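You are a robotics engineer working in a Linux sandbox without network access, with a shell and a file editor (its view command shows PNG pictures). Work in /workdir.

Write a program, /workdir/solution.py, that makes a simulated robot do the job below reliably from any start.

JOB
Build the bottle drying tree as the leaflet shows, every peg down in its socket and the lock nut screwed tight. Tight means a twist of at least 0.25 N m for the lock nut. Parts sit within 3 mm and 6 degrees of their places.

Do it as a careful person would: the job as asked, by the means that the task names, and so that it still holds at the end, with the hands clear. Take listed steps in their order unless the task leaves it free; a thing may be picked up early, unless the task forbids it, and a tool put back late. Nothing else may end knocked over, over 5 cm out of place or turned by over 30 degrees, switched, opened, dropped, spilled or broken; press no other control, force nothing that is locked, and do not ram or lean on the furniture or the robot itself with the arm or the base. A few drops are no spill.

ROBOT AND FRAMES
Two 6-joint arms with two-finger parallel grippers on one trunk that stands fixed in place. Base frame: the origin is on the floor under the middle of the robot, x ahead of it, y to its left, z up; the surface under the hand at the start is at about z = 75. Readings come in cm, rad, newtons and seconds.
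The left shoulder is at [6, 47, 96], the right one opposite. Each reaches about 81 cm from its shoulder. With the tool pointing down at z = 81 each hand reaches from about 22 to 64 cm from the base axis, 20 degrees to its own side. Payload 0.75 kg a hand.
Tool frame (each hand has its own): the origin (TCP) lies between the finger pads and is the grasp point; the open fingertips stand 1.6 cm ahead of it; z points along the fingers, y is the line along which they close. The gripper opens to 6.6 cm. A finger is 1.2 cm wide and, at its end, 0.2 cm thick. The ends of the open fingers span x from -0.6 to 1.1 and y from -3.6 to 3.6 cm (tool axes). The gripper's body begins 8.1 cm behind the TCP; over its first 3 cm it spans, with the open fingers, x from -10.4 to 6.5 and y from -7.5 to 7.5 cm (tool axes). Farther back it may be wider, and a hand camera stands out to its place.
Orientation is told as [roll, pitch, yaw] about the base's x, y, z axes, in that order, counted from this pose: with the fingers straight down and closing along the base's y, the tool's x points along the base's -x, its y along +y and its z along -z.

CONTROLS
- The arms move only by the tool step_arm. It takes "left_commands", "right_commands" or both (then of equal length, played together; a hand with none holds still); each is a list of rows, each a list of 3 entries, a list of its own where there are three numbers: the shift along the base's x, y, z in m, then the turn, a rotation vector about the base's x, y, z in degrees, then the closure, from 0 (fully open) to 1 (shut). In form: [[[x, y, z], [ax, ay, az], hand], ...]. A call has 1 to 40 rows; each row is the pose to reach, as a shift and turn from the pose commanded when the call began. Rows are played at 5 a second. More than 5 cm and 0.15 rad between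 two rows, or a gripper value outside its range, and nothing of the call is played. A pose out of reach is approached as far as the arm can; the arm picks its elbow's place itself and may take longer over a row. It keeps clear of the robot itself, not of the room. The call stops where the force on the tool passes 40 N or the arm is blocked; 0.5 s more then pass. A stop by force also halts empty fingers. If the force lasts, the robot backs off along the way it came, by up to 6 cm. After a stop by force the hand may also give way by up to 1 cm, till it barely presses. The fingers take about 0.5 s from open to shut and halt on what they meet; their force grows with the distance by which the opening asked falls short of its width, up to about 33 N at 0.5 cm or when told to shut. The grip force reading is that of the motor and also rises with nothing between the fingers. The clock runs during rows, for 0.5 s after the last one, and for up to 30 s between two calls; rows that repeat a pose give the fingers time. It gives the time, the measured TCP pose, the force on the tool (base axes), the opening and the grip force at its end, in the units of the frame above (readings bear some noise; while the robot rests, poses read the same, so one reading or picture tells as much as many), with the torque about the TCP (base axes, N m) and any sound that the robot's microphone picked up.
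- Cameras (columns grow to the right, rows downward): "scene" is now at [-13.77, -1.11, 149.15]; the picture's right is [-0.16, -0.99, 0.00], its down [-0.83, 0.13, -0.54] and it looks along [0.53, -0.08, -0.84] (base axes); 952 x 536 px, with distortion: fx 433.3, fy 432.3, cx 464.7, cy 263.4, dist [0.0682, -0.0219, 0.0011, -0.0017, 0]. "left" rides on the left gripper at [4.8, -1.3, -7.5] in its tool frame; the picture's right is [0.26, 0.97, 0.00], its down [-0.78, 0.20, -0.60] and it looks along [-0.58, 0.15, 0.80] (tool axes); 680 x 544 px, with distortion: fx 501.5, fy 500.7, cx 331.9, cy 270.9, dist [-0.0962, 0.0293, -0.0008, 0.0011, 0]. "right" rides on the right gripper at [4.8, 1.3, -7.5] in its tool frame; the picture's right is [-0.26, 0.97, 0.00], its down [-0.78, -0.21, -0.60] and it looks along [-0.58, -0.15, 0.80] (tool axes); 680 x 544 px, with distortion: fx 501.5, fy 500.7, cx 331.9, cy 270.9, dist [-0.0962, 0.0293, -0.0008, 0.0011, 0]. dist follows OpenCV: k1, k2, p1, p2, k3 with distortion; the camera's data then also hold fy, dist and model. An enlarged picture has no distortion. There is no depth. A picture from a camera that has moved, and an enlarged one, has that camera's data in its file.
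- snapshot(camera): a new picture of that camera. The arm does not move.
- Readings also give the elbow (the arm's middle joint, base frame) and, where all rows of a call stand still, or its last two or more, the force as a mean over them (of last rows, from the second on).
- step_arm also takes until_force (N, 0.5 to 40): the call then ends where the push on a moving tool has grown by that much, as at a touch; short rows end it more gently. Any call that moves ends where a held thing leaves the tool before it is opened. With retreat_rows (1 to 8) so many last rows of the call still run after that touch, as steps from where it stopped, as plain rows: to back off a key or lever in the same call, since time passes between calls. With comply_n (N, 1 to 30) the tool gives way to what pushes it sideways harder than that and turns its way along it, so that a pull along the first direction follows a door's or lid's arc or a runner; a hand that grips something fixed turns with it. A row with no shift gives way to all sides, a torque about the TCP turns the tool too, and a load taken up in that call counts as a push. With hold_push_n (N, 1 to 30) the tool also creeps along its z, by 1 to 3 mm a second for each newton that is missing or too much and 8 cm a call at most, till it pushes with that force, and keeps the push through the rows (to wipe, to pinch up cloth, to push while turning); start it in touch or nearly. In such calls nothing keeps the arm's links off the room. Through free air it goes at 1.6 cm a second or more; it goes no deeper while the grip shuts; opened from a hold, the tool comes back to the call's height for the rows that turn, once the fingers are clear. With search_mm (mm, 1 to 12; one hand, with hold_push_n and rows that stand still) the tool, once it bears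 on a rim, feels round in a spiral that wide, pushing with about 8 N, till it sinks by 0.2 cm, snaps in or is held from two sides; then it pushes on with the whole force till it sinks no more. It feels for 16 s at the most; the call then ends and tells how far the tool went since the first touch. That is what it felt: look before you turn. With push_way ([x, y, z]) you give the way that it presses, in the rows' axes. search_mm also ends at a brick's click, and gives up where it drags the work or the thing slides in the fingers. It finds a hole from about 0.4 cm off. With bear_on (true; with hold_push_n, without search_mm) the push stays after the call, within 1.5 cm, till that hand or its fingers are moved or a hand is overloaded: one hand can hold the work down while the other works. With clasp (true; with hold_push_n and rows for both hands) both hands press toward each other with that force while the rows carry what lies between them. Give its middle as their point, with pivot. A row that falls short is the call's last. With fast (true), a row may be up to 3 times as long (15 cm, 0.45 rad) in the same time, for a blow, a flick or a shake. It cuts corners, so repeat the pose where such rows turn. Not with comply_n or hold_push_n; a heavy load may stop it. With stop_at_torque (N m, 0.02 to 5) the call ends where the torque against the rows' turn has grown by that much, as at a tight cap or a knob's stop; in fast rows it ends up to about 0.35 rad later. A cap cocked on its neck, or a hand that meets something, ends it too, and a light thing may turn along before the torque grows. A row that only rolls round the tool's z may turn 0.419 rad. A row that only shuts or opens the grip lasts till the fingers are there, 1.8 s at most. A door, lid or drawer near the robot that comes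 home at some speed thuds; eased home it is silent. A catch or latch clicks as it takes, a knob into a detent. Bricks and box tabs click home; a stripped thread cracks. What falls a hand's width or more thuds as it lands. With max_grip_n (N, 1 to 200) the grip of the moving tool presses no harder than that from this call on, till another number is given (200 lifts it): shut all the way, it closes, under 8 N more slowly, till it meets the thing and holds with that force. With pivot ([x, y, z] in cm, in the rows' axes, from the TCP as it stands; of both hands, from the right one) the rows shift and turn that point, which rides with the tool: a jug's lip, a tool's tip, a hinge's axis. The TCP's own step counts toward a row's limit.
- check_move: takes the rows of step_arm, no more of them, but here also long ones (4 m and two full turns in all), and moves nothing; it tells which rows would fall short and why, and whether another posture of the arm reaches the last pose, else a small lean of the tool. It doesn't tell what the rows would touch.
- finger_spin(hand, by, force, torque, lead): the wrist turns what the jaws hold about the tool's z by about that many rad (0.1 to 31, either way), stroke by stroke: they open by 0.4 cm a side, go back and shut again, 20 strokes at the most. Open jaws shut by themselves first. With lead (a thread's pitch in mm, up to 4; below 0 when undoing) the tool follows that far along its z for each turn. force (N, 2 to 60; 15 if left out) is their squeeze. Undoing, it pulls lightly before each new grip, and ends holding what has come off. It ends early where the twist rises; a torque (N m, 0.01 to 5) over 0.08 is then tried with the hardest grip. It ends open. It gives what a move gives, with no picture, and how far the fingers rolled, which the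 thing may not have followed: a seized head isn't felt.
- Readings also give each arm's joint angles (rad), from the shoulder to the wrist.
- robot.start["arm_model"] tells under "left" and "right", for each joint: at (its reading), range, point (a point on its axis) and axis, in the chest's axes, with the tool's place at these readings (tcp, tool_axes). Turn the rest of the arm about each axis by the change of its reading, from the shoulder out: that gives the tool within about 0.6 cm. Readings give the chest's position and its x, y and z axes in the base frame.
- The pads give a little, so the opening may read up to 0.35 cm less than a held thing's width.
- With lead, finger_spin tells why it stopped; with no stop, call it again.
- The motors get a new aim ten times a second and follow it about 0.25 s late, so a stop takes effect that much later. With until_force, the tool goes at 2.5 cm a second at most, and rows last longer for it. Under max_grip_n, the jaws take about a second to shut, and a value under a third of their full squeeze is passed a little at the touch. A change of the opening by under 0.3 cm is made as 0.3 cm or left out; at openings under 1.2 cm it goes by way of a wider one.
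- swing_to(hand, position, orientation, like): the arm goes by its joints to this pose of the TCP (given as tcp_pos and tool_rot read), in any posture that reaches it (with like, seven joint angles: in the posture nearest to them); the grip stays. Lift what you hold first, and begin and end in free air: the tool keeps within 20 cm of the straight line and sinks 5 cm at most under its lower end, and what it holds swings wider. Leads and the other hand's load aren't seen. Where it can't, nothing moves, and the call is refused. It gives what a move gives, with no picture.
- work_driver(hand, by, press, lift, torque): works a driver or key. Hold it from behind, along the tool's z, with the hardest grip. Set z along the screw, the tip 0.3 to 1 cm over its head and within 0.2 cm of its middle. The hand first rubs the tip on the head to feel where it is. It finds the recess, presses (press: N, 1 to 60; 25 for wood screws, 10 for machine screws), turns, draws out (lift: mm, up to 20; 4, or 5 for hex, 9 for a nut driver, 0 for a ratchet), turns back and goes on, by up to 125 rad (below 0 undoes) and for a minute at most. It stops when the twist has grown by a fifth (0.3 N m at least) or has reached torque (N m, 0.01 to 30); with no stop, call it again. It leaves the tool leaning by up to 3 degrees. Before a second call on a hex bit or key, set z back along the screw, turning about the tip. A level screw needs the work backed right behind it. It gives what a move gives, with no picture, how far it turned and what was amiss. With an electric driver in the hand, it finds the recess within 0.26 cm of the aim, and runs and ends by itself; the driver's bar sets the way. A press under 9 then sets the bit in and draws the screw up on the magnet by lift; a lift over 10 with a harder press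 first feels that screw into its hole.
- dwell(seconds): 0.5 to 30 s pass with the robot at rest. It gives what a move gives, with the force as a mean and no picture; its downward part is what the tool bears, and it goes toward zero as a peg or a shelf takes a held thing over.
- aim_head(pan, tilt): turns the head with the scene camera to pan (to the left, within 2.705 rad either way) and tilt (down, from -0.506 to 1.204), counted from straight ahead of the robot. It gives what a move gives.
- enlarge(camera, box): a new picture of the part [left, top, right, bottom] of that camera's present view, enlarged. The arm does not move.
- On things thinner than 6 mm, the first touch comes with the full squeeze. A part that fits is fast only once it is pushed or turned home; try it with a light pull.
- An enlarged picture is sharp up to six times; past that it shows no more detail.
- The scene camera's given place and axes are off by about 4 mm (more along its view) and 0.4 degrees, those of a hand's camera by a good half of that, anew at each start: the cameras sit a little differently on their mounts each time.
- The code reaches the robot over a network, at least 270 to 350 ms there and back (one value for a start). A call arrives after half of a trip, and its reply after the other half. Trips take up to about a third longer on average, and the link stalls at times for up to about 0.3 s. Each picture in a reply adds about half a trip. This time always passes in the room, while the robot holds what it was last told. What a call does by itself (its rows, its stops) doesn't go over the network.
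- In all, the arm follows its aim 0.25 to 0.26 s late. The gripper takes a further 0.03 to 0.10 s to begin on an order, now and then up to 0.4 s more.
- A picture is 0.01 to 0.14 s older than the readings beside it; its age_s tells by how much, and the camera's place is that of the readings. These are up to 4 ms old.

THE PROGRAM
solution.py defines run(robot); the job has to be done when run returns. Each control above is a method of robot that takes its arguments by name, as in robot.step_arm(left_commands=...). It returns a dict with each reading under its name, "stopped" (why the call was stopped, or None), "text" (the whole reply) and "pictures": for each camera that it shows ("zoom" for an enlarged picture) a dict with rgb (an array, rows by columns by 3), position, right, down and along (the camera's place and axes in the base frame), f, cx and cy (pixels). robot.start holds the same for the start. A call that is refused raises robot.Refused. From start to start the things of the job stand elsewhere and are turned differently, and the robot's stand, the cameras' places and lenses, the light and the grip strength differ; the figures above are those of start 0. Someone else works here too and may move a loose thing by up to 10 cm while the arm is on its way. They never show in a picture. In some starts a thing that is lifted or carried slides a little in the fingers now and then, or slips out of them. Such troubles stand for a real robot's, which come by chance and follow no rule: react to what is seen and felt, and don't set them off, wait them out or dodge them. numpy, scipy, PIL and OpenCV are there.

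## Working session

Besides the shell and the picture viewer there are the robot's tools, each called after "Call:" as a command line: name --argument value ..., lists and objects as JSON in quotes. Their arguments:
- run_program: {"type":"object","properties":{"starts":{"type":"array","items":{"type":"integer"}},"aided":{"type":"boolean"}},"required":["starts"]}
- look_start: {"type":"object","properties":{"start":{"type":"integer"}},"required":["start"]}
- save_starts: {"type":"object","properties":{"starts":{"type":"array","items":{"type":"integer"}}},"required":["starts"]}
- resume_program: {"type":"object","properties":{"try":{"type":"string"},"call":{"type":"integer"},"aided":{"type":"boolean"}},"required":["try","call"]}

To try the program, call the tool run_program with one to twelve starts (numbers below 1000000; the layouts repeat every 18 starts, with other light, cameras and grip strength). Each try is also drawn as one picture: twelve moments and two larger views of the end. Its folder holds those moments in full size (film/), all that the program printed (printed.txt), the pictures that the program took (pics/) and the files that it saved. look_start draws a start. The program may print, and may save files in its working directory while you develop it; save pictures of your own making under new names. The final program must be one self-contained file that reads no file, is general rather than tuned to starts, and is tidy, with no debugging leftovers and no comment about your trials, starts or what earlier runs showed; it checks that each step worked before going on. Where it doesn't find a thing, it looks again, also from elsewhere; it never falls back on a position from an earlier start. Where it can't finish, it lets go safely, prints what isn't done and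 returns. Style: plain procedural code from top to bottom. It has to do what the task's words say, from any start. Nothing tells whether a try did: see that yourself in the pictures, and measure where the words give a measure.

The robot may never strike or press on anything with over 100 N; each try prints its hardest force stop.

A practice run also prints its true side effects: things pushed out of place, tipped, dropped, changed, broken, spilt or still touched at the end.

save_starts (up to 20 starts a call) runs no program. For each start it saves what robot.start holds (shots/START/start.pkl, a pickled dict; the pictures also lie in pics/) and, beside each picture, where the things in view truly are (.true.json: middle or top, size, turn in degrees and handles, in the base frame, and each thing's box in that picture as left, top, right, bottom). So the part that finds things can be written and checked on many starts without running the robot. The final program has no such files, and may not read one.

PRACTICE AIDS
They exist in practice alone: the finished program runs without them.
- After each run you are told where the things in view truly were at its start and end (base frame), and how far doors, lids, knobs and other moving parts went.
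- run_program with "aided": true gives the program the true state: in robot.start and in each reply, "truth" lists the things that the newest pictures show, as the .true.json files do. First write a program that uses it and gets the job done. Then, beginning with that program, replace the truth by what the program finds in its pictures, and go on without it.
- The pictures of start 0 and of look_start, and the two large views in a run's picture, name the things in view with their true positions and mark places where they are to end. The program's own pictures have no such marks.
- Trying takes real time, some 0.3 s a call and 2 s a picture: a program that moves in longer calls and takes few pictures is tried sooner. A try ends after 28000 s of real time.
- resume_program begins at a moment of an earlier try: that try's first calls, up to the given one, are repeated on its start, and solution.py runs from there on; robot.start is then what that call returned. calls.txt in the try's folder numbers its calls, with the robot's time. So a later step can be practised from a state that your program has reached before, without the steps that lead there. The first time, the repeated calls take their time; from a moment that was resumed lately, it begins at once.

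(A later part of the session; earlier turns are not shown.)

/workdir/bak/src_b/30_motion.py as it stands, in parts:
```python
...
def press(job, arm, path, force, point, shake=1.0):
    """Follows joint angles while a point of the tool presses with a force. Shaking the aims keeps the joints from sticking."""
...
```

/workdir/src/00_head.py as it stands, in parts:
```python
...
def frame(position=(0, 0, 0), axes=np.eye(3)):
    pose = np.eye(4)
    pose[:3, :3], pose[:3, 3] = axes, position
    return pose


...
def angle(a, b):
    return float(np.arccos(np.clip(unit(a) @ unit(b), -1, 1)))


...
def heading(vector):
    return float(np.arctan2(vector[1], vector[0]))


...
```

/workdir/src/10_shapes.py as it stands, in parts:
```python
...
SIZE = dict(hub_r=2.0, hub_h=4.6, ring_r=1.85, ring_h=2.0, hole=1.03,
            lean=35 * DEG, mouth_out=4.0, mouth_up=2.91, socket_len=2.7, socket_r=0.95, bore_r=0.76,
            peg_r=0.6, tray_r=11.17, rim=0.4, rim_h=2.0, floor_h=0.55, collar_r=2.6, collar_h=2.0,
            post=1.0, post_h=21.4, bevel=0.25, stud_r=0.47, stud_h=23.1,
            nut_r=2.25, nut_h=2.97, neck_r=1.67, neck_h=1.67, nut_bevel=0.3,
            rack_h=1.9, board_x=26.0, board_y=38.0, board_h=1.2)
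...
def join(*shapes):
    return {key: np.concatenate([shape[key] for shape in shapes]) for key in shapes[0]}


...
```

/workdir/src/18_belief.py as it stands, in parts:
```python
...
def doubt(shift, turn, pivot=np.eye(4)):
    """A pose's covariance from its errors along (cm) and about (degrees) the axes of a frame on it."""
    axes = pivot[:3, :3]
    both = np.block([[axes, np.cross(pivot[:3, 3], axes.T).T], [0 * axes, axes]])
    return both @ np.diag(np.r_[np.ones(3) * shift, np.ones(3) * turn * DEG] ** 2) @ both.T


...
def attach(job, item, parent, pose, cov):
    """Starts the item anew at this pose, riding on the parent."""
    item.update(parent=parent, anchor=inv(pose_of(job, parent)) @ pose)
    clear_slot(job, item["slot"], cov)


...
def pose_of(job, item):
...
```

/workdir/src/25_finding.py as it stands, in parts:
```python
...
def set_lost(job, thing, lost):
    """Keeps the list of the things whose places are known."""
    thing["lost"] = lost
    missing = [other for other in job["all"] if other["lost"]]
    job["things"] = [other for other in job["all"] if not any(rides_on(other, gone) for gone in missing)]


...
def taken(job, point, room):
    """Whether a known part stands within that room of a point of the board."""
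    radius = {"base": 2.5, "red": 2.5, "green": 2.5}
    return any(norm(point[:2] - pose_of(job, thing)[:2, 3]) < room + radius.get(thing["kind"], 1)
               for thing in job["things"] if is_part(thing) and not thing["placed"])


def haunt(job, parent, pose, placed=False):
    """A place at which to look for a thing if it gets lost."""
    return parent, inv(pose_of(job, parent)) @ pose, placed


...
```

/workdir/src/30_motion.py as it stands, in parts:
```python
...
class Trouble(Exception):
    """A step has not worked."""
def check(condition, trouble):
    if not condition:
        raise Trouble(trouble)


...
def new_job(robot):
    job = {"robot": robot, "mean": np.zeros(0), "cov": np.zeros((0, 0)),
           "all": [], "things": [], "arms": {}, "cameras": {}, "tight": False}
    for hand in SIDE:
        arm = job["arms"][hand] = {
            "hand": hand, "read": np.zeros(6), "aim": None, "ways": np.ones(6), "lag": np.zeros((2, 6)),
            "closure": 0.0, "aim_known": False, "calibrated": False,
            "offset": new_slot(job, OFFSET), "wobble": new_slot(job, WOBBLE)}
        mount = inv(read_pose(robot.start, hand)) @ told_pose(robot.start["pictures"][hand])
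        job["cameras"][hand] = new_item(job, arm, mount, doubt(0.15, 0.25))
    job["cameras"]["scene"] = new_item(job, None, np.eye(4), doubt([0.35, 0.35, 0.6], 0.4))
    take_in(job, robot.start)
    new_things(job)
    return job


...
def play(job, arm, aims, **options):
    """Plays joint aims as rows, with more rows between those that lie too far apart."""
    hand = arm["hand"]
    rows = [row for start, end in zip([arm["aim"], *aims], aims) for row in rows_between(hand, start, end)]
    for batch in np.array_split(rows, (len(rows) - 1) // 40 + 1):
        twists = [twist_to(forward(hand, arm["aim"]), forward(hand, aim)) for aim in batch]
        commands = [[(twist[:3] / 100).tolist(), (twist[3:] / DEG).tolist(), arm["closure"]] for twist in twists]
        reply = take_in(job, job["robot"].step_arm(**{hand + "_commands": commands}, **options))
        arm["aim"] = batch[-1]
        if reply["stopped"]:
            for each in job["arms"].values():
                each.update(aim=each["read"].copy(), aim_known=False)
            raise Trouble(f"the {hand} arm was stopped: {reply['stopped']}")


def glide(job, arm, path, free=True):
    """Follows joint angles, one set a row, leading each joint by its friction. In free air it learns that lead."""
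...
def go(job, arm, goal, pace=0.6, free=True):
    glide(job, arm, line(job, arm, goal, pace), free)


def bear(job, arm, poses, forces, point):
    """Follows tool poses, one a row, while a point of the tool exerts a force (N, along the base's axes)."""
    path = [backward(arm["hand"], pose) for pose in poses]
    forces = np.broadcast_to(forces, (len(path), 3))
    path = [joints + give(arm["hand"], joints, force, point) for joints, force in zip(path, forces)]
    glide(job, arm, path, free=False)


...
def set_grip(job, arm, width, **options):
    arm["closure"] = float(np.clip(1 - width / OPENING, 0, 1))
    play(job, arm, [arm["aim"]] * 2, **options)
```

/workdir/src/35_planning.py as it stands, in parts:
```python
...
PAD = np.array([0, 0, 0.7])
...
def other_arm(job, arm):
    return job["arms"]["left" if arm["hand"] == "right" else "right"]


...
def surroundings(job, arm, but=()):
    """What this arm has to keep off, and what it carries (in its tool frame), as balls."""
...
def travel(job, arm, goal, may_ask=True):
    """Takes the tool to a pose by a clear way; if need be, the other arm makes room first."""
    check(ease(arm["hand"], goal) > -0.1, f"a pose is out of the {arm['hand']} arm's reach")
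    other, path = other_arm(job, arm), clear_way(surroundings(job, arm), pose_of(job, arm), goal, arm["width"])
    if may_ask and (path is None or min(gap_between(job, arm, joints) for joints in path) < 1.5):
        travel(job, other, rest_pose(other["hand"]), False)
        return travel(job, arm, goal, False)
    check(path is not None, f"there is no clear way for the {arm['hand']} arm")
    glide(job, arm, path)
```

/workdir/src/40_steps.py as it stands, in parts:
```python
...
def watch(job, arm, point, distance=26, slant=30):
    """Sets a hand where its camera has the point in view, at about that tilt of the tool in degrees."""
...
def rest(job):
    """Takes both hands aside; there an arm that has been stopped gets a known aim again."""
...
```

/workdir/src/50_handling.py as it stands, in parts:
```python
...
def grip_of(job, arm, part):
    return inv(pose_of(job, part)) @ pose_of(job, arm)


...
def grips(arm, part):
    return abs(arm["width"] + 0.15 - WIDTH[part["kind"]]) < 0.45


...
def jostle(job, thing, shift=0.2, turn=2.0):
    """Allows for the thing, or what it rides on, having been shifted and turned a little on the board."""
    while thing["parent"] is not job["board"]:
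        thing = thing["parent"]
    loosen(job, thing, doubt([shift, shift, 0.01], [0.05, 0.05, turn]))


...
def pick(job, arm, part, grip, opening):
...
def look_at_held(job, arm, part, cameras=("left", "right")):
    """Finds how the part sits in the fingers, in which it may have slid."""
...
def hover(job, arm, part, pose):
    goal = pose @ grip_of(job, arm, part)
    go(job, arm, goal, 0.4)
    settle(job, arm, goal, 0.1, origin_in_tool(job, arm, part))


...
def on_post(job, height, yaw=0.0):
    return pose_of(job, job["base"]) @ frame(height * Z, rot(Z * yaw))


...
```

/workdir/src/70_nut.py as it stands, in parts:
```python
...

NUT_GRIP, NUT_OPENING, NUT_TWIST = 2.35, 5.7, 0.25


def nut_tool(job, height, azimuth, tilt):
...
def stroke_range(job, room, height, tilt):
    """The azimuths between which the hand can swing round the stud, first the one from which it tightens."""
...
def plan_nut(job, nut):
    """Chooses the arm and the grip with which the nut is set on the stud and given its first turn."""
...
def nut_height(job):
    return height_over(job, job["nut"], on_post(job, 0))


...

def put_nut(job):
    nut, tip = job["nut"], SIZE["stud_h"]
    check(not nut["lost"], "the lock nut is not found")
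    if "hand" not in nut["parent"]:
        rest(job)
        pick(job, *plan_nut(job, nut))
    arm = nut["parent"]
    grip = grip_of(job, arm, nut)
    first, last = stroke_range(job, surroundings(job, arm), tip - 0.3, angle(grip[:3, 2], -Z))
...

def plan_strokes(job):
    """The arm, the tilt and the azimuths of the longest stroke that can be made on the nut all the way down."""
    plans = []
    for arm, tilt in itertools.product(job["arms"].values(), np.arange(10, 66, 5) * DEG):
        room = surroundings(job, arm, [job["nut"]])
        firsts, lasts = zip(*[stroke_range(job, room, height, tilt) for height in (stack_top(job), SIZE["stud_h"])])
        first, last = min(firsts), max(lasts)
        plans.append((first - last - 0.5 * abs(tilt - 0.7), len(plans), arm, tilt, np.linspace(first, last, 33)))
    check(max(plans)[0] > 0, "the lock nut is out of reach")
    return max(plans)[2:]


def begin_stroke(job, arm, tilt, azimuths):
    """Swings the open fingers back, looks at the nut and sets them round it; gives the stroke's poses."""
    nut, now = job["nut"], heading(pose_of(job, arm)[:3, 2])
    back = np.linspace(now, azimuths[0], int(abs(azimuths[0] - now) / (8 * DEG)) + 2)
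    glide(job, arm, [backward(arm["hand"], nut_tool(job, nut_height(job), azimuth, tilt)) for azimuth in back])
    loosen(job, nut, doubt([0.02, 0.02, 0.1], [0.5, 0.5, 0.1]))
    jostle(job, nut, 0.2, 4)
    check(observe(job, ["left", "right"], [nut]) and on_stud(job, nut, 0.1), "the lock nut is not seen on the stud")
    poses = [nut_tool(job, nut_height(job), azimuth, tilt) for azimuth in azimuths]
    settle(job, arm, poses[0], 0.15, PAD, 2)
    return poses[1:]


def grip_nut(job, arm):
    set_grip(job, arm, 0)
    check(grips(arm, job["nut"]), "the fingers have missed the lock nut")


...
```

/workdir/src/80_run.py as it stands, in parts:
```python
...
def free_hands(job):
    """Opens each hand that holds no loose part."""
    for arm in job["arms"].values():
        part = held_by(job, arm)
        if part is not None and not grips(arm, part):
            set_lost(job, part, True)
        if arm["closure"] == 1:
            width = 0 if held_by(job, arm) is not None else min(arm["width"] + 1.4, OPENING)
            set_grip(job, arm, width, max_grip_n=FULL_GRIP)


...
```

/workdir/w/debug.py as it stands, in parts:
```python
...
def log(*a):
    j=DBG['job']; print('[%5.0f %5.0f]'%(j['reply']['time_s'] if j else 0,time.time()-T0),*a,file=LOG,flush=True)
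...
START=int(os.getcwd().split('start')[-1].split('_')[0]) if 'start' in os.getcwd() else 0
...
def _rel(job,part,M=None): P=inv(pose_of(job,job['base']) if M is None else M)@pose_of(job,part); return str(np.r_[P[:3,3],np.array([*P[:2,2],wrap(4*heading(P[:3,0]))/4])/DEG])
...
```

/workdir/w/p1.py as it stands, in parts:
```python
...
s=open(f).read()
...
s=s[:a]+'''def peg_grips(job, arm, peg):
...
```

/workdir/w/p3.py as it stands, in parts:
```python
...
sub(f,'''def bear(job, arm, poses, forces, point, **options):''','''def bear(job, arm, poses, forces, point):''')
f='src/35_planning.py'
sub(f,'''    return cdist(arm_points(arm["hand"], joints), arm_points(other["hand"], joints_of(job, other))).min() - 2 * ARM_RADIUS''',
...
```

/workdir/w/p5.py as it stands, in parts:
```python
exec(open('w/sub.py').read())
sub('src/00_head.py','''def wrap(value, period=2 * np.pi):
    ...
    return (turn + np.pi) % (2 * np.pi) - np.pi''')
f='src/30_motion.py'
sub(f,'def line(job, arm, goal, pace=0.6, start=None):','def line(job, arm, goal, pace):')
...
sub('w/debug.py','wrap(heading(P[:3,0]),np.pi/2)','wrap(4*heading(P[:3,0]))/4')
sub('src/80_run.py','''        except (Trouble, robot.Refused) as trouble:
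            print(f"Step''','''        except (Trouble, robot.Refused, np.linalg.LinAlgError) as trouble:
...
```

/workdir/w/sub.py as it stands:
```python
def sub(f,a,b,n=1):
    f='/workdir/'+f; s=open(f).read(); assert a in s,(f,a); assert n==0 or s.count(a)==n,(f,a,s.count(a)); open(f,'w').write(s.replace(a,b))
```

View /workdir/runs/031_start74/film.png

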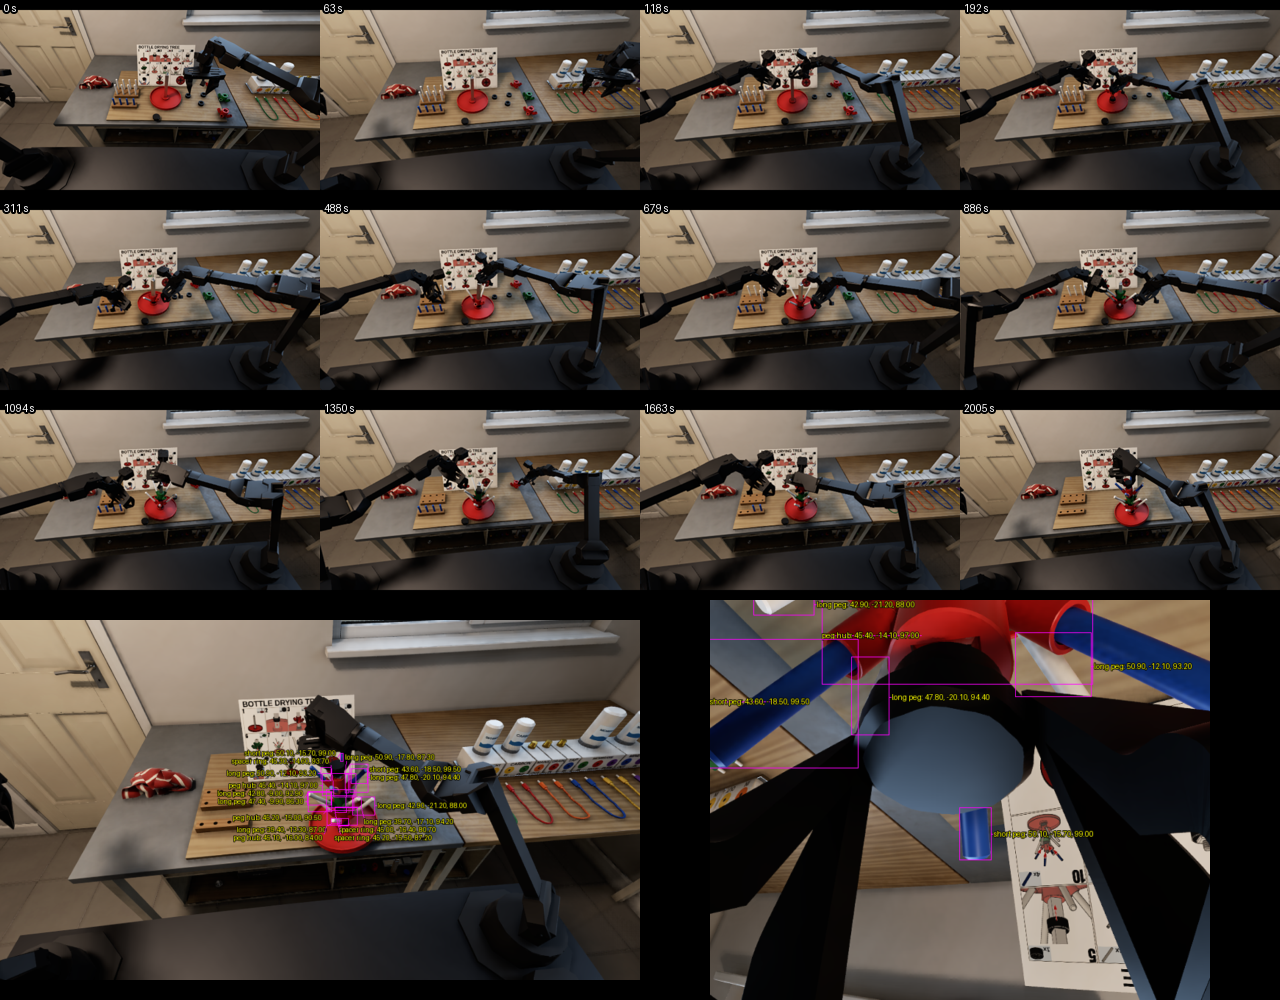

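```bash
cd /workdir; for d in runs/028_start* runs/031_start*; do python - $d <<'EOF'
import sys,re
L=open(sys.argv[1]+'/log.txt').read().split('\n')
i=next((k for k,l in enumerate(L) if 'STEP 19' in l),None)
P=[l for l in L[i:] if 'PLAN_NUT' in l]; H=[l for l in L[i:] if 'LOOK_AT_HELD nut' in l]; R=[l for l in L[i:] if 'PRESS' in l]; B=[l for l in L[i:] if 'BEGIN_STROKE' in l]
g=lambda l:re.findall(r'\[([^\]]*)\]',l)
f=lambda s:' '.join(s.split())
try: print(sys.argv[1][5:],P[0].split('NUT ')[1][:5],P[0].split('tilt')[1][:3],'n',len(H),'| pre',f(g(H[1])[2])[:17],'| press',f(g(R[0])[1]).split()[2],f(g(R[1])[1]).split()[2],'turn',round(float(g(R[0])[1].split()[5])-float(g(R[1])[1].split()[5]))%90,'| post',H[2].split('nut ')[1][:4],' '.join(f(g(H[2])[2]).split()[:5]),'|',B[0].split('STROKE ')[1][:17] if B else '',len(B))
except Exception as e: print(sys.argv[1],e)
EOF
done
```

```text
028_start37 right  40 n 3 | pre -0.12 0.02 23.55  | press 23.01 22.95 turn 31 | post 0.62 0.02 -0.08 22.9 -0.14 -0.05 | h 22.85 103..-17  19
028_start38 right  40 n 3 | pre -0.01 -0.06 23.6  | press 22.9 22.89 turn 31 | post 0.62 -0.04 -0.01 22.86 0.04 -0.14 | h 22.83 98..-22 b 19
028_start41 right  30 n 3 | pre -0.12 0.03 23.79  | press 22.92 22.9 turn 30 | post 0.62 0.06 -0.04 22.87 0.07 0.03 | h 22.84 103..-17  19
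028_start42 right  40 n 3 | pre -0.04 -0.02 22.99 | press 22.99 22.85 turn 32 | post 0.64 -0.04 0.01 22.84 0.06 -0.32 | h 22.82 100..-20  19
028_start43 right  30 n 3 | pre -0. 0.01 23.56 -0 | press 22.93 22.91 turn 30 | post 0.70 -0.05 0.01 22.92 -0.24 -0.04 | h 22.85 103..-17  19
028_start45 right  40 n 3 | pre 0.03 0.07 23.61 0 | press 22.88 22.85 turn 30 | post 0.66 0.14 -0.02 22.89 0.19 0.05 | h 22.81 102..-18  19
028_start47 right  50 n 3 | pre 0.05 0.05 23.63 0 | press 22.89 22.91 turn 30 | post 0.67 0.02 -0. 22.8 0.16 0.02 | h 22.82 103..-17  19
runs/028_start49 list index out of range
028_start50 right  25 n 3 | pre 0.03 0.04 23.66 0 | press 22.91 22.85 turn 30 | post 0.68 0.06 -0. 22.88 -0.23 -0.03 | h 22.83 103..-17  19
028_start51 left   55 n 3 | pre -0.05 -0.2 23.34  | press 22.88 22.96 turn 70 | post 0.78 -0. -0.1 22.88 -0.07 0.4 | h 22.88 103..-17  19
028_start52 right  40 n 3 | pre 0.03 -0.03 23.6 0 | press 22.89 22.88 turn 30 | post 0.56 0.02 0.03 22.85 -0.07 0.04 | h 22.87 103..-17  19
028_start53 right  40 n 3 | pre 0.02 -0.02 23.36  | press 22.9 22.94 turn 30 | post 0.63 -0.02 -0. 22.9 -0.29 -0.03 | h 22.86 100..-20  19
031_start72 right  30 n 3 | pre 0. -0.14 23.52 0. | press 22.94 22.96 turn 30 | post 0.61 -0. -0. 22.91 0. 0.19 | h 22.82 102..-18  19
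031_start74 right  40 n 3 | pre -0.12 0.08 23.17  | press 22.89 22.89 turn 31 | post 0.61 0.22 -0.01 22.99 0.35 -0.04 |  0
031_start75 right  35 n 3 | pre 0.07 -0.07 23.96  | press 22.87 22.89 turn 29 | post 0.62 -0.02 0.03 22.88 0.15 0. | h 22.82 103..-17  19
031_start76 right  40 n 3 | pre -0.01 0.04 23.61  | press 22.86 22.88 turn 31 | post 0.69 0.03 -0.09 22.94 0.13 -0.2 | h 22.85 103..-17  19
031_start77 right  30 n 3 | pre -0.04 -0.01 23.45 | press 22.94 22.9 turn 30 | post 0.60 0.05 0.04 22.91 0.23 0.01 | h 22.90 103..-17  19
031_start78 right  40 n 3 | pre -0.07 0.04 23.25  | press 22.89 22.88 turn 29 | post 0.62 0.03 0. 22.91 0.2 0.02 | h 22.83 101..-19  19
031_start80 right  50 n 3 | pre 0.03 -0. 23.56 0. | press 22.93 22.89 turn 29 | post 0.59 -0.01 -0.04 22.84 0.21 -0.08 | h 22.91 103..-17  19
031_start82 right  40 n 3 | pre -0.05 0.01 23.91  | press 22.88 22.89 turn 30 | post 0.63 -0.01 -0.01 22.88 0.12 0.02 | h 22.84 103..-17  19
031_start84 left   55 n 3 | pre 0.04 0.01 23.53 - | press 22.92 23.04 turn 60 | post 0.70 0. -0.05 22.86 -0.04 -0.11 | h 22.89 102..-18  19
031_start85 right  45 n 3 | pre -0.01 0.07 23.55  | press 22.85 22.89 turn 30 | post 0.61 -0.07 -0.01 22.8 -0.01 -0.04 | h 22.82 102..-18  19
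031_start88 right  40 n 3 | pre 0.03 0.06 23.64 - | press 22.84 22.89 turn 30 | post 0.63 -0.04 -0.01 22.84 0.07 0.18 | h 22.83 103..-17  19
031_start89 right  40 n 3 | pre 0.01 0.02 23.73 0 | press 22.98 22.93 turn 30 | post 0.60 0.07 -0.04 22.89 0.16 -0.01 | h 22.87 100..-20  19
```

```bash
cd /workdir; for s in 72 77 75; do echo == $s; grep -n -E "TROUBLE" runs/031_start$s/log.txt | cut -c1-100; done; c(){ sed -E 's/\[".*joints allow[^"]*",? ?//; s/ lead .*//' | cut -c1-210; }; grep -B7 -A9 TROUBLE runs/031_start72/log.txt | c; echo; grep -B8 -A8 TROUBLE runs/031_start77/log.txt | c
```

```text
== 72
66:[  152   240] TROUBLE Trouble('the right arm was stopped: stopped in row 6 (right hand): the held
== 77
72:[  165   284] TROUBLE Trouble('the red hub has slipped out of the fingers')
== 75
68:[  176   291] TROUBLE Trouble('the spacer ring does not go over the post')
[  143   230] fit 12 surprise 7.4 cam 0.02,0.13 | red 0.76/2150 d0.24,0.9
[  146   233] go right tcp [ 34.23 -50.25  82.33] miss [0.17 0.04 0.09] [-0.06 -0.1  -0.31] F [2.8, 0.2, 7.4] M [-0.03, 0.28, -0.11] w 6.59
[  146   233] settle right tcp [ 34.23 -50.25  82.33] miss [0.17 0.04 0.09] [-0.06 -0.1  -0.31] F [2.8, 0.2, 7.4] M [-0.03, 0.28, -0.11] w 6.59
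[  148   235] go right tcp [ 33.62 -50.94  79.89] miss [-0.1   0.01  0.04] [-0.12 -0.11 -0.21] F [3.4, 0.6, 6.6] M [-0.05, 0.29, -0.08] w 6.59
[  148   235] settle right tcp [ 33.62 -50.94  79.89] miss [-0.1   0.01  0.04] [-0.12 -0.11 -0.21] F [3.4, 0.6, 6.6] M [-0.05, 0.29, -0.08] w 6.59
[  149   237] set_grip right tcp [ 33.6  -50.97  79.84]  F [3.5, 1.4, 6.3] M [0.07, 0.26, -0.13] w 3.89
[  149   240]   REPLY stopped in row 6 (right hand): the held thing left the tool; the commanded pose is now the measured one 'stopped in row 6 (right hand): the held thing left the tool; the commanded pose is 
[  152   240] TROUBLE Trouble('the right arm was stopped: stopped in row 6 (right hand): the held thing left the tool; the commanded pose is now the measured one')
[  152   240] STEP 2 True
[  153   243] set_grip right tcp [ 33.6  -51.23  82.9 ]  F [3.0, 0.1, 0.7] M [0.01, 0.14, -0.1] w 1.4
[  160   250] travel left tcp [ 28.06  56.02 109.27] miss [0.06 0.02 1.27] [ 0.36 -1.65 -0.35] F [10.4, 2.9, 5.9] M [0.06, -0.13, -0.03] w 6.59
[  167   258] travel right tcp [ 28.12 -56.18 108.28] miss [ 0.12 -0.18  0.28] [ 0.55  0.45 -0.62] F [1.8, -0.1, -7.8] M [-0.05, -0.23, -0.04] w 1.4
[  168   270] find_lost 13 []
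[  168   270] HUNT missing [] | base 0.91 [ 47.4 -10.4] leaflet 0.78 [ 60.9 -10.4] nut 0.82 [29.7 -5.2] ring 0.97 [ 36.  -35.3] ring 0.94 [ 28.7 -37. ] red 0.88 [ 52.5 -30.2] red 0.88 [ 30.7 -59.5] green 0.88 [
[  180   280] travel left tcp [ 37.8    0.63 108.23] miss [ 0.06  0.06 -0.03] [-0.12 -0.1   0.06] F [-8.8, 15.3, -7.2] M [0.13, 0.02, 0.02] w 6.59
[  180   280] PLAN_SLEEVE red [ 52.46 -30.25  76.32] az -62 tilt 30 down [-2.62  3.14 10.35] cpu 0.2
[  182   283] set_grip right tcp [ 27.93 -55.95 107.98]  F [6.3, -1.4, 3.8] M [0.2, 0.26, 0.04] w 6.59

[  157   275] go right tcp [ 37.89 -34.43  82.24] miss [ 0.06 -0.03 -0.07] [-0.15  0.19  0.03] F [-8.3, -4.4, 4.5] M [-0.26, 0.08, -0.24] w 6.59
[  157   275] settle right tcp [ 37.89 -34.43  82.24] miss [ 0.06 -0.03 -0.07] [-0.15  0.19  0.03] F [-8.3, -4.4, 4.5] M [-0.26, 0.08, -0.24] w 6.59
[  159   276] go right tcp [ 38.94 -35.62  80.51] miss [-0.03 -0.1   0.12] [-0.03 -0.   -0.33] F [0.3, 2.2, 5.2] M [-0.3, 0.08, -0.25] w 6.59
[  160   278] go right tcp [ 38.9  -35.63  80.38] miss [-0.07 -0.11 -0.01] [-0.1   0.22 -0.12] F [1.3, 0.4, 6.2] M [-0.3, 0.05, -0.21] w 6.59
[  161   279] go right tcp [ 38.99 -35.48  80.4 ] miss [0.02 0.04 0.01] [ 0.01 -0.14  0.25] F [-6.2, -5.7, 3.8] M [-0.01, 0.05, -0.07] w 6.59
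[  161   279] settle right tcp [ 38.99 -35.48  80.4 ] miss [0.02 0.04 0.01] [ 0.01 -0.14  0.25] F [-6.2, -5.7, 3.8] M [-0.01, 0.05, -0.07] w 6.59
[  163   280] set_grip right tcp [ 38.99 -35.38  80.41]  F [-8.1, -6.3, 3.8] M [0.0, -0.01, 0.03] w 3.89
[  165   284] go right tcp [ 38.9  -35.4   83.99] miss [-0.09 -0.02  0.08] [-0.12 -0.31 -0.49] F [-0.5, -2.2, -10.5] M [0.32, -0.09, 0.19] w 2.55
[  165   284] TROUBLE Trouble('the red hub has slipped out of the fingers')
[  165   284] STEP 2 True
[  166   286] set_grip right tcp [ 38.92 -35.31  84.13]  F [0.6, -1.4, -7.6] M [0.31, 0.03, 0.07] w 3.89
[  173   292] travel left tcp [ 28.02  56.13 108.01] miss [0.02 0.13 0.01] [-0.15 -0.11 -0.38] F [9.2, 3.2, 4.2] M [0.12, -0.26, 0.05] w 6.59
[  178   298] travel right tcp [ 28.02 -55.88 108.04] miss [0.02 0.12 0.04] [-0.32  0.23 -0.37] F [2.5, 0.5, -8.0] M [-0.22, -0.31, -0.05] w 3.89
[  178   310] find_lost 14 []
[  178   310] HUNT missing [] | base 0.92 [47.7 -5.2] leaflet 0.80 [61.1 -5.1] nut 0.85 [30.3  2.6] ring 0.92 [ 29.9 -38.3] ring 0.95 [ 29.3 -31.5] red 0.85 [ 38.4 -36.6] red 0.89 [ 52.8 -30.3] green 0.90 [ 49.
[  189   320] travel left tcp [ 37.43   5.31 108.13] miss [-0.15 -0.06 -0.01] [ 0.12  0.17 -0.09] F [-8.0, 11.7, -5.6] M [0.13, 0.21, -0.02] w 6.59
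[  189   321] PLAN_SLEEVE red [ 38.41 -36.58  76.15] az -73 tilt 40 down [-2.46  3.14  8.8 ] cpu 0.2
```

```bash
cd /workdir; c(){ sed -E 's/\[".*joints allow[^"]*",? ?//; s/ lead .*//; s/ cpu.*//' | cut -c1-170; }; grep -E "PLAN_SLEEVE|LOOK_AT_HELD ring|PRESS|SLIP_ON|LOWER|TROUBLE" runs/031_start75/log.txt | head -26 | c; echo; for d in runs/031_start*; do echo $d slipon $(grep SLIP_ON $d/log.txt | awk '{for(i=1;i<=NF;i++) if($i=="SLIP_ON") printf "%s", substr($(i+1),1,1)}') rej $(grep -c REJECTED $d/log.txt) turns $(grep -c TURNED $d/log.txt) sounds $(grep -o "heard: [a-z, ]*" $d/log.txt | sort | uniq -c | tr -s ' \n' ' ') "|" $(grep TWIST $d/log.txt | awk '{for(i=1;i<=NF;i++) if($i=="TWIST") printf "%s ", $(i+1)}' | awk '{for(i=9;i<=NF;i++) printf "%.2f ", $i-$((i-1)%8+1)}' | awk '{for(i=(NF>7?NF-6:1);i<=NF;i++) printf "%s ", $i}'); done
```

```text
[   70   122] PLAN_SLEEVE ring [ 31.41 -25.71  76.02] az -69 tilt 55 down [-1.42  1.57  5.56]
[  104   173] LOOK_AT_HELD ring 0.79 pads [ -0.01  -0.03   1.51 -91.41  56.48] rel [-17.23  -2.6   19.16 -24.82  10.07 -28.19]
[  132   218] LOOK_AT_HELD ring 0.87 pads [ -0.03  -0.13   1.55 -91.05  56.48] rel [-0.08 -0.04 23.91  0.12  0.06 -0.15]
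[  139   228] PRESS [ 0.04  0.09 21.48 -0.18  0.03  0.19] F [-6.1, -8.7, 4.3]
[  143   237] PRESS [ 0.04  0.12 21.23 -0.12 -0.02  0.08] F [-1.0, 1.6, 10.2]
[  144   239] SLIP_ON False
[  149   251] LOOK_AT_HELD ring 0.79 pads [ -0.04  -0.25   1.3  -92.37  56.09] rel [-0.08  0.11 24.54 -0.22  1.03 -0.16]
[  155   257] PRESS [ 0.02 -0.03 21.54 -0.22 -0.15 -0.08] F [-0.5, 1.0, 7.4]
[  159   266] PRESS [ 0.01 -0.04 21.32 -0.2   0.05 -0.02] F [0.7, 3.7, 12.2]
[  160   268] SLIP_ON False
[  176   291] TROUBLE Trouble('the spacer ring does not go over the post')
[  201   327] PLAN_SLEEVE ring [ 31.56 -25.58  76.03] az -64 tilt 55 down [-1.42  1.57  5.56]
[  238   388] LOOK_AT_HELD ring 0.72 pads [  0.     0.07   1.58 -94.14  56.75] rel [-17.19  -2.7   19.07 -25.08  10.29 -26.14]
[  266   434] LOOK_AT_HELD ring 0.81 pads [ -0.02  -0.01   1.6  -93.99  56.67] rel [-0.07  0.1  24.28 -0.23 -0.17 -0.07]
[  273   443] PRESS [ 0.03  0.02 21.32 -0.07  0.13  0.01] F [0.1, 3.3, 8.3]
[  277   451] PRESS [-0.15  0.   20.37  0.72  0.25 -0.07] F [3.8, 4.5, 5.0]
[  280   458] PRESS [-0.13  0.05 18.91  0.73  0.33 -0.07] F [1.7, 3.4, 5.7]
[  280   458] SLIP_ON True
[  296   490] LOWER_SLEEVE ring 0.92 low 5.6 [-0.02  0.01  1.91  0.04  0.04 -0.12] base [ 47.52 -15.25  76.04] 0.2
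[  296   490] PLAN_SLEEVE red [ 54.09 -34.7   75.97] az -45 tilt 40 down [-2.88  0.    8.8 ]
[  342   556] PRESS [-0.01 -0.01 20.96  0.2   0.16  0.26] F [3.5, 4.3, 5.8]
[  346   564] PRESS [-0.08 -0.05 20.04  1.18  0.97  0.06] F [-8.2, -12.9, -3.1]
[  350   572] PRESS [-0.03  0.02 18.44  0.59  0.33 -0.15] F [2.2, 1.9, 5.7]
[  350   572] SLIP_ON True
[  366   604] LOWER_SLEEVE red 0.84 low 8.8 [ 0.02  0.01  3.92 -0.    0.06  0.53] base [ 47.5  -15.27  76.03] 0.1
[  762  1335] PLAN_SLEEVE ring [ 29.96 -32.67  75.98] az 129 tilt 40 down [-0.97  3.14  9.95]

runs/031_start72 slipon TTTTFTT rej 0 turns 13 sounds | 0.08 0.08 0.03 0.03 0.17 0.50 0.78
runs/031_start74 slipon TTTTTT rej 1 turns 14 sounds |
runs/031_start75 slipon FFTTTTTT rej 0 turns 9 sounds | 0.02 0.13 0.09 0.06 0.01 0.43 0.87
runs/031_start76 slipon TTTTTT rej 0 turns 16 sounds | 0.02 0.09 0.02 0.04 0.18 0.42 0.53
runs/031_start77 slipon TTTTTT rej 0 turns 15 sounds | 0.03 0.05 0.01 0.05 0.16 0.53 0.95
runs/031_start78 slipon TTTTTT rej 0 turns 15 sounds | 0.06 0.07 0.07 0.16 0.14 0.43 0.97
runs/031_start80 slipon TTTTTT rej 1 turns 14 sounds | 0.12 0.05 0.08 0.06 0.19 0.48 0.86
runs/031_start82 slipon TTTTTT rej 0 turns 15 sounds | -0.03 0.06 0.07 0.04 0.09 0.30 0.70
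runs/031_start84 slipon TTTTTT rej 1 turns 14 sounds | 0.06 0.13 0.09 0.12 0.16 0.34 0.85
runs/031_start85 slipon TTTTTT rej 0 turns 14 sounds | 0.02 0.12 0.06 0.06 0.24 0.51 0.90
runs/031_start88 slipon TTTTTT rej 0 turns 13 sounds | 0.06 0.02 0.04 0.04 0.13 0.68 0.91
runs/031_start89 slipon TTTTTT rej 0 turns 14 sounds | 0.07 0.10 0.08 0.05 0.09 0.31 0.84
```

```bash
cd /workdir; cat > w/p6.py <<'EOF'
exec(open('w/sub.py').read())
f='src/70_nut.py'
s=open(f).read()
a=s.index('def put_nut'); b=s.index('def plan_strokes')
s=s[:a]+'''def holds_on(job, arm, nut):
    """Tries with a light pull whether the nut has taken on the thread."""
    before = pose_of(job, arm)
    go(job, arm, frame(0.9 * Z) @ before, 0.2, free=False)
    jostle(job, job["base"])
    look_at_held(job, arm, nut)
    if nut_height(job) > SIZE["stud_h"] + 0.2:
        return False
    go(job, arm, before, 0.2, free=False)
    return True


def start_nut(job, arm, nut, yaws):
    """Presses the nut onto the stud and turns it through these yaws; tells whether it has taken."""
    tip = SIZE["stud_h"]
    press(job, arm, nut, [on_post(job, tip, yaws[0])] * 6, range(1, 7))
    press(job, arm, nut, [on_post(job, tip - 0.1, yaw) for yaw in yaws], [4] * len(yaws))
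    jostle(job, job["base"])
    look_at_held(job, arm, nut)
    if not on_stud(job, nut, 0.12):
        return holds_on(job, arm, nut)
    press(job, arm, nut, [on_post(job, nut_height(job), yaws[-1])] * 2, [0, 0])
    return True


def leave_on_stud(job, arm, nut):
    set_grip(job, arm, NUT_OPENING)
    attach(job, nut, job["base"], on_post(job, NUT_TAKEN), doubt([0.05, 0.05, 0.2], [2, 2, 0.1]))
    go(job, arm, pose_of(job, arm) @ frame(-5 * Z))


def put_nut(job):
    """Sets the nut on its thread. If that goes wrong it is let go, since it may have taken all the same."""
    nut, tip = job["nut"], SIZE["stud_h"]
    check(not nut["lost"], "the lock nut is not found")
    if "hand" not in nut["parent"]:
        rest(job)
        pick(job, *plan_nut(job, nut))
    arm = nut["parent"]
    grip = grip_of(job, arm, nut)
    first, last = stroke_range(job, surroundings(job, arm), tip - 0.3, angle(grip[:3, 2], -Z))
    yaws = np.linspace(first, last, 26) - heading(-grip[:3, 0]) - heading(on_post(job, 0)[:3, 0])
    nut["haunts"].append(haunt(job, job["base"], on_post(job, NUT_TAKEN), True))
    for _ in range(3):
        travel(job, arm, on_post(job, tip + 1.5, yaws[0]) @ grip_of(job, arm, nut))
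        watch(job, other_arm(job, arm), on_post(job, tip)[:3, 3], 30)
        for height in (0.5, 0.3):
            look_at_held(job, arm, nut)
            hover(job, arm, nut, on_post(job, tip + height, yaws[0]))
        try:
            nut["placed"] = start_nut(job, arm, nut, yaws)
        except Trouble:
            leave_on_stud(job, arm, nut)
            set_lost(job, nut, True)
            raise
        if nut["placed"]:
            return leave_on_stud(job, arm, nut)
        go(job, arm, on_post(job, tip + 1.5, yaws[-1]) @ grip_of(job, arm, nut), free=False)
    raise Trouble("the lock nut does not take on its thread")


'''+s[b:]
open(f,'w').write(s)
sub(f,'NUT_GRIP, NUT_OPENING, NUT_TWIST = 2.35, 5.7, 0.25\n','NUT_GRIP, NUT_OPENING, NUT_TWIST = 2.35, 5.7, 0.25\nNUT_TAKEN = SIZE["stud_h"] - 0.22\n')
sub(f,'on_stud(job, nut, 0.1), "the lock nut is not seen on the stud"','on_stud(job, nut, 0), "the lock nut is not seen on the stud"')
sub('src/30_motion.py','''"closure": 0.0, "aim_known": False,''','''"closure": 0.0, "stops": 0, "aim_known": False,''')
sub('src/30_motion.py','''        if reply["stopped"]:
''','''        if reply["stopped"]:
            arm["stops"] += 1
''')
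sub('src/35_planning.py','''    glide(job, arm, path)
''','''    glide(job, arm, path)
    arm["stops"] = 0
''')
sub('src/80_run.py','''    """Opens each hand that holds no loose part."""''','''    """Opens each hand that holds no loose part; a part that has twice stopped the arm is caught on something."""''')
sub('src/80_run.py','''        if part is not None and not grips(arm, part):''','''        if part is not None and (arm["stops"] > 1 or not grips(arm, part)):''')
EOF
python w/p6.py; cat > w/e17.py <<'EOF'

ORDER=['nut']; K=START%4; ONCE={'n':0}
stack_top=lambda job: 21.8
_on_stud=on_stud
def on_stud(job,nut,depth):
    r=_on_stud(job,nut,depth); log('ON_STUD',r,_rel(job,nut))
    if depth>0.1 and ONCE['n']==0:
        ONCE['n']=1
        if K==2: raise Trouble('test')
        return False
    return r
_holds=holds_on
def holds_on(job,arm,nut):
    r=False if K==3 else _holds(job,arm,nut); log('HOLDS',r,_rel(job,nut)); return r
_start=start_nut
def start_nut(job,arm,nut,yaws):
    return _start(job,arm,nut,yaws[:1].repeat(3) if K==1 and ONCE['n']==0 else yaws)
def run_nut_down(job,arm,tilt,azimuths):
    for _ in range(2):
        poses=begin_stroke(job,arm,tilt,azimuths); grip_nut(job,arm); bear(job,arm,poses,-2*Z,PAD); set_grip(job,arm,NUT_OPENING)
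    begin_stroke(job,arm,tilt,azimuths); go(job,arm,pose_of(job,arm)@frame(-7*Z)); job['tight']=True; raise Trouble('test over')
EOF
./build.sh w/debug.py w/e17.py
```

```text
2236 solution.py
```

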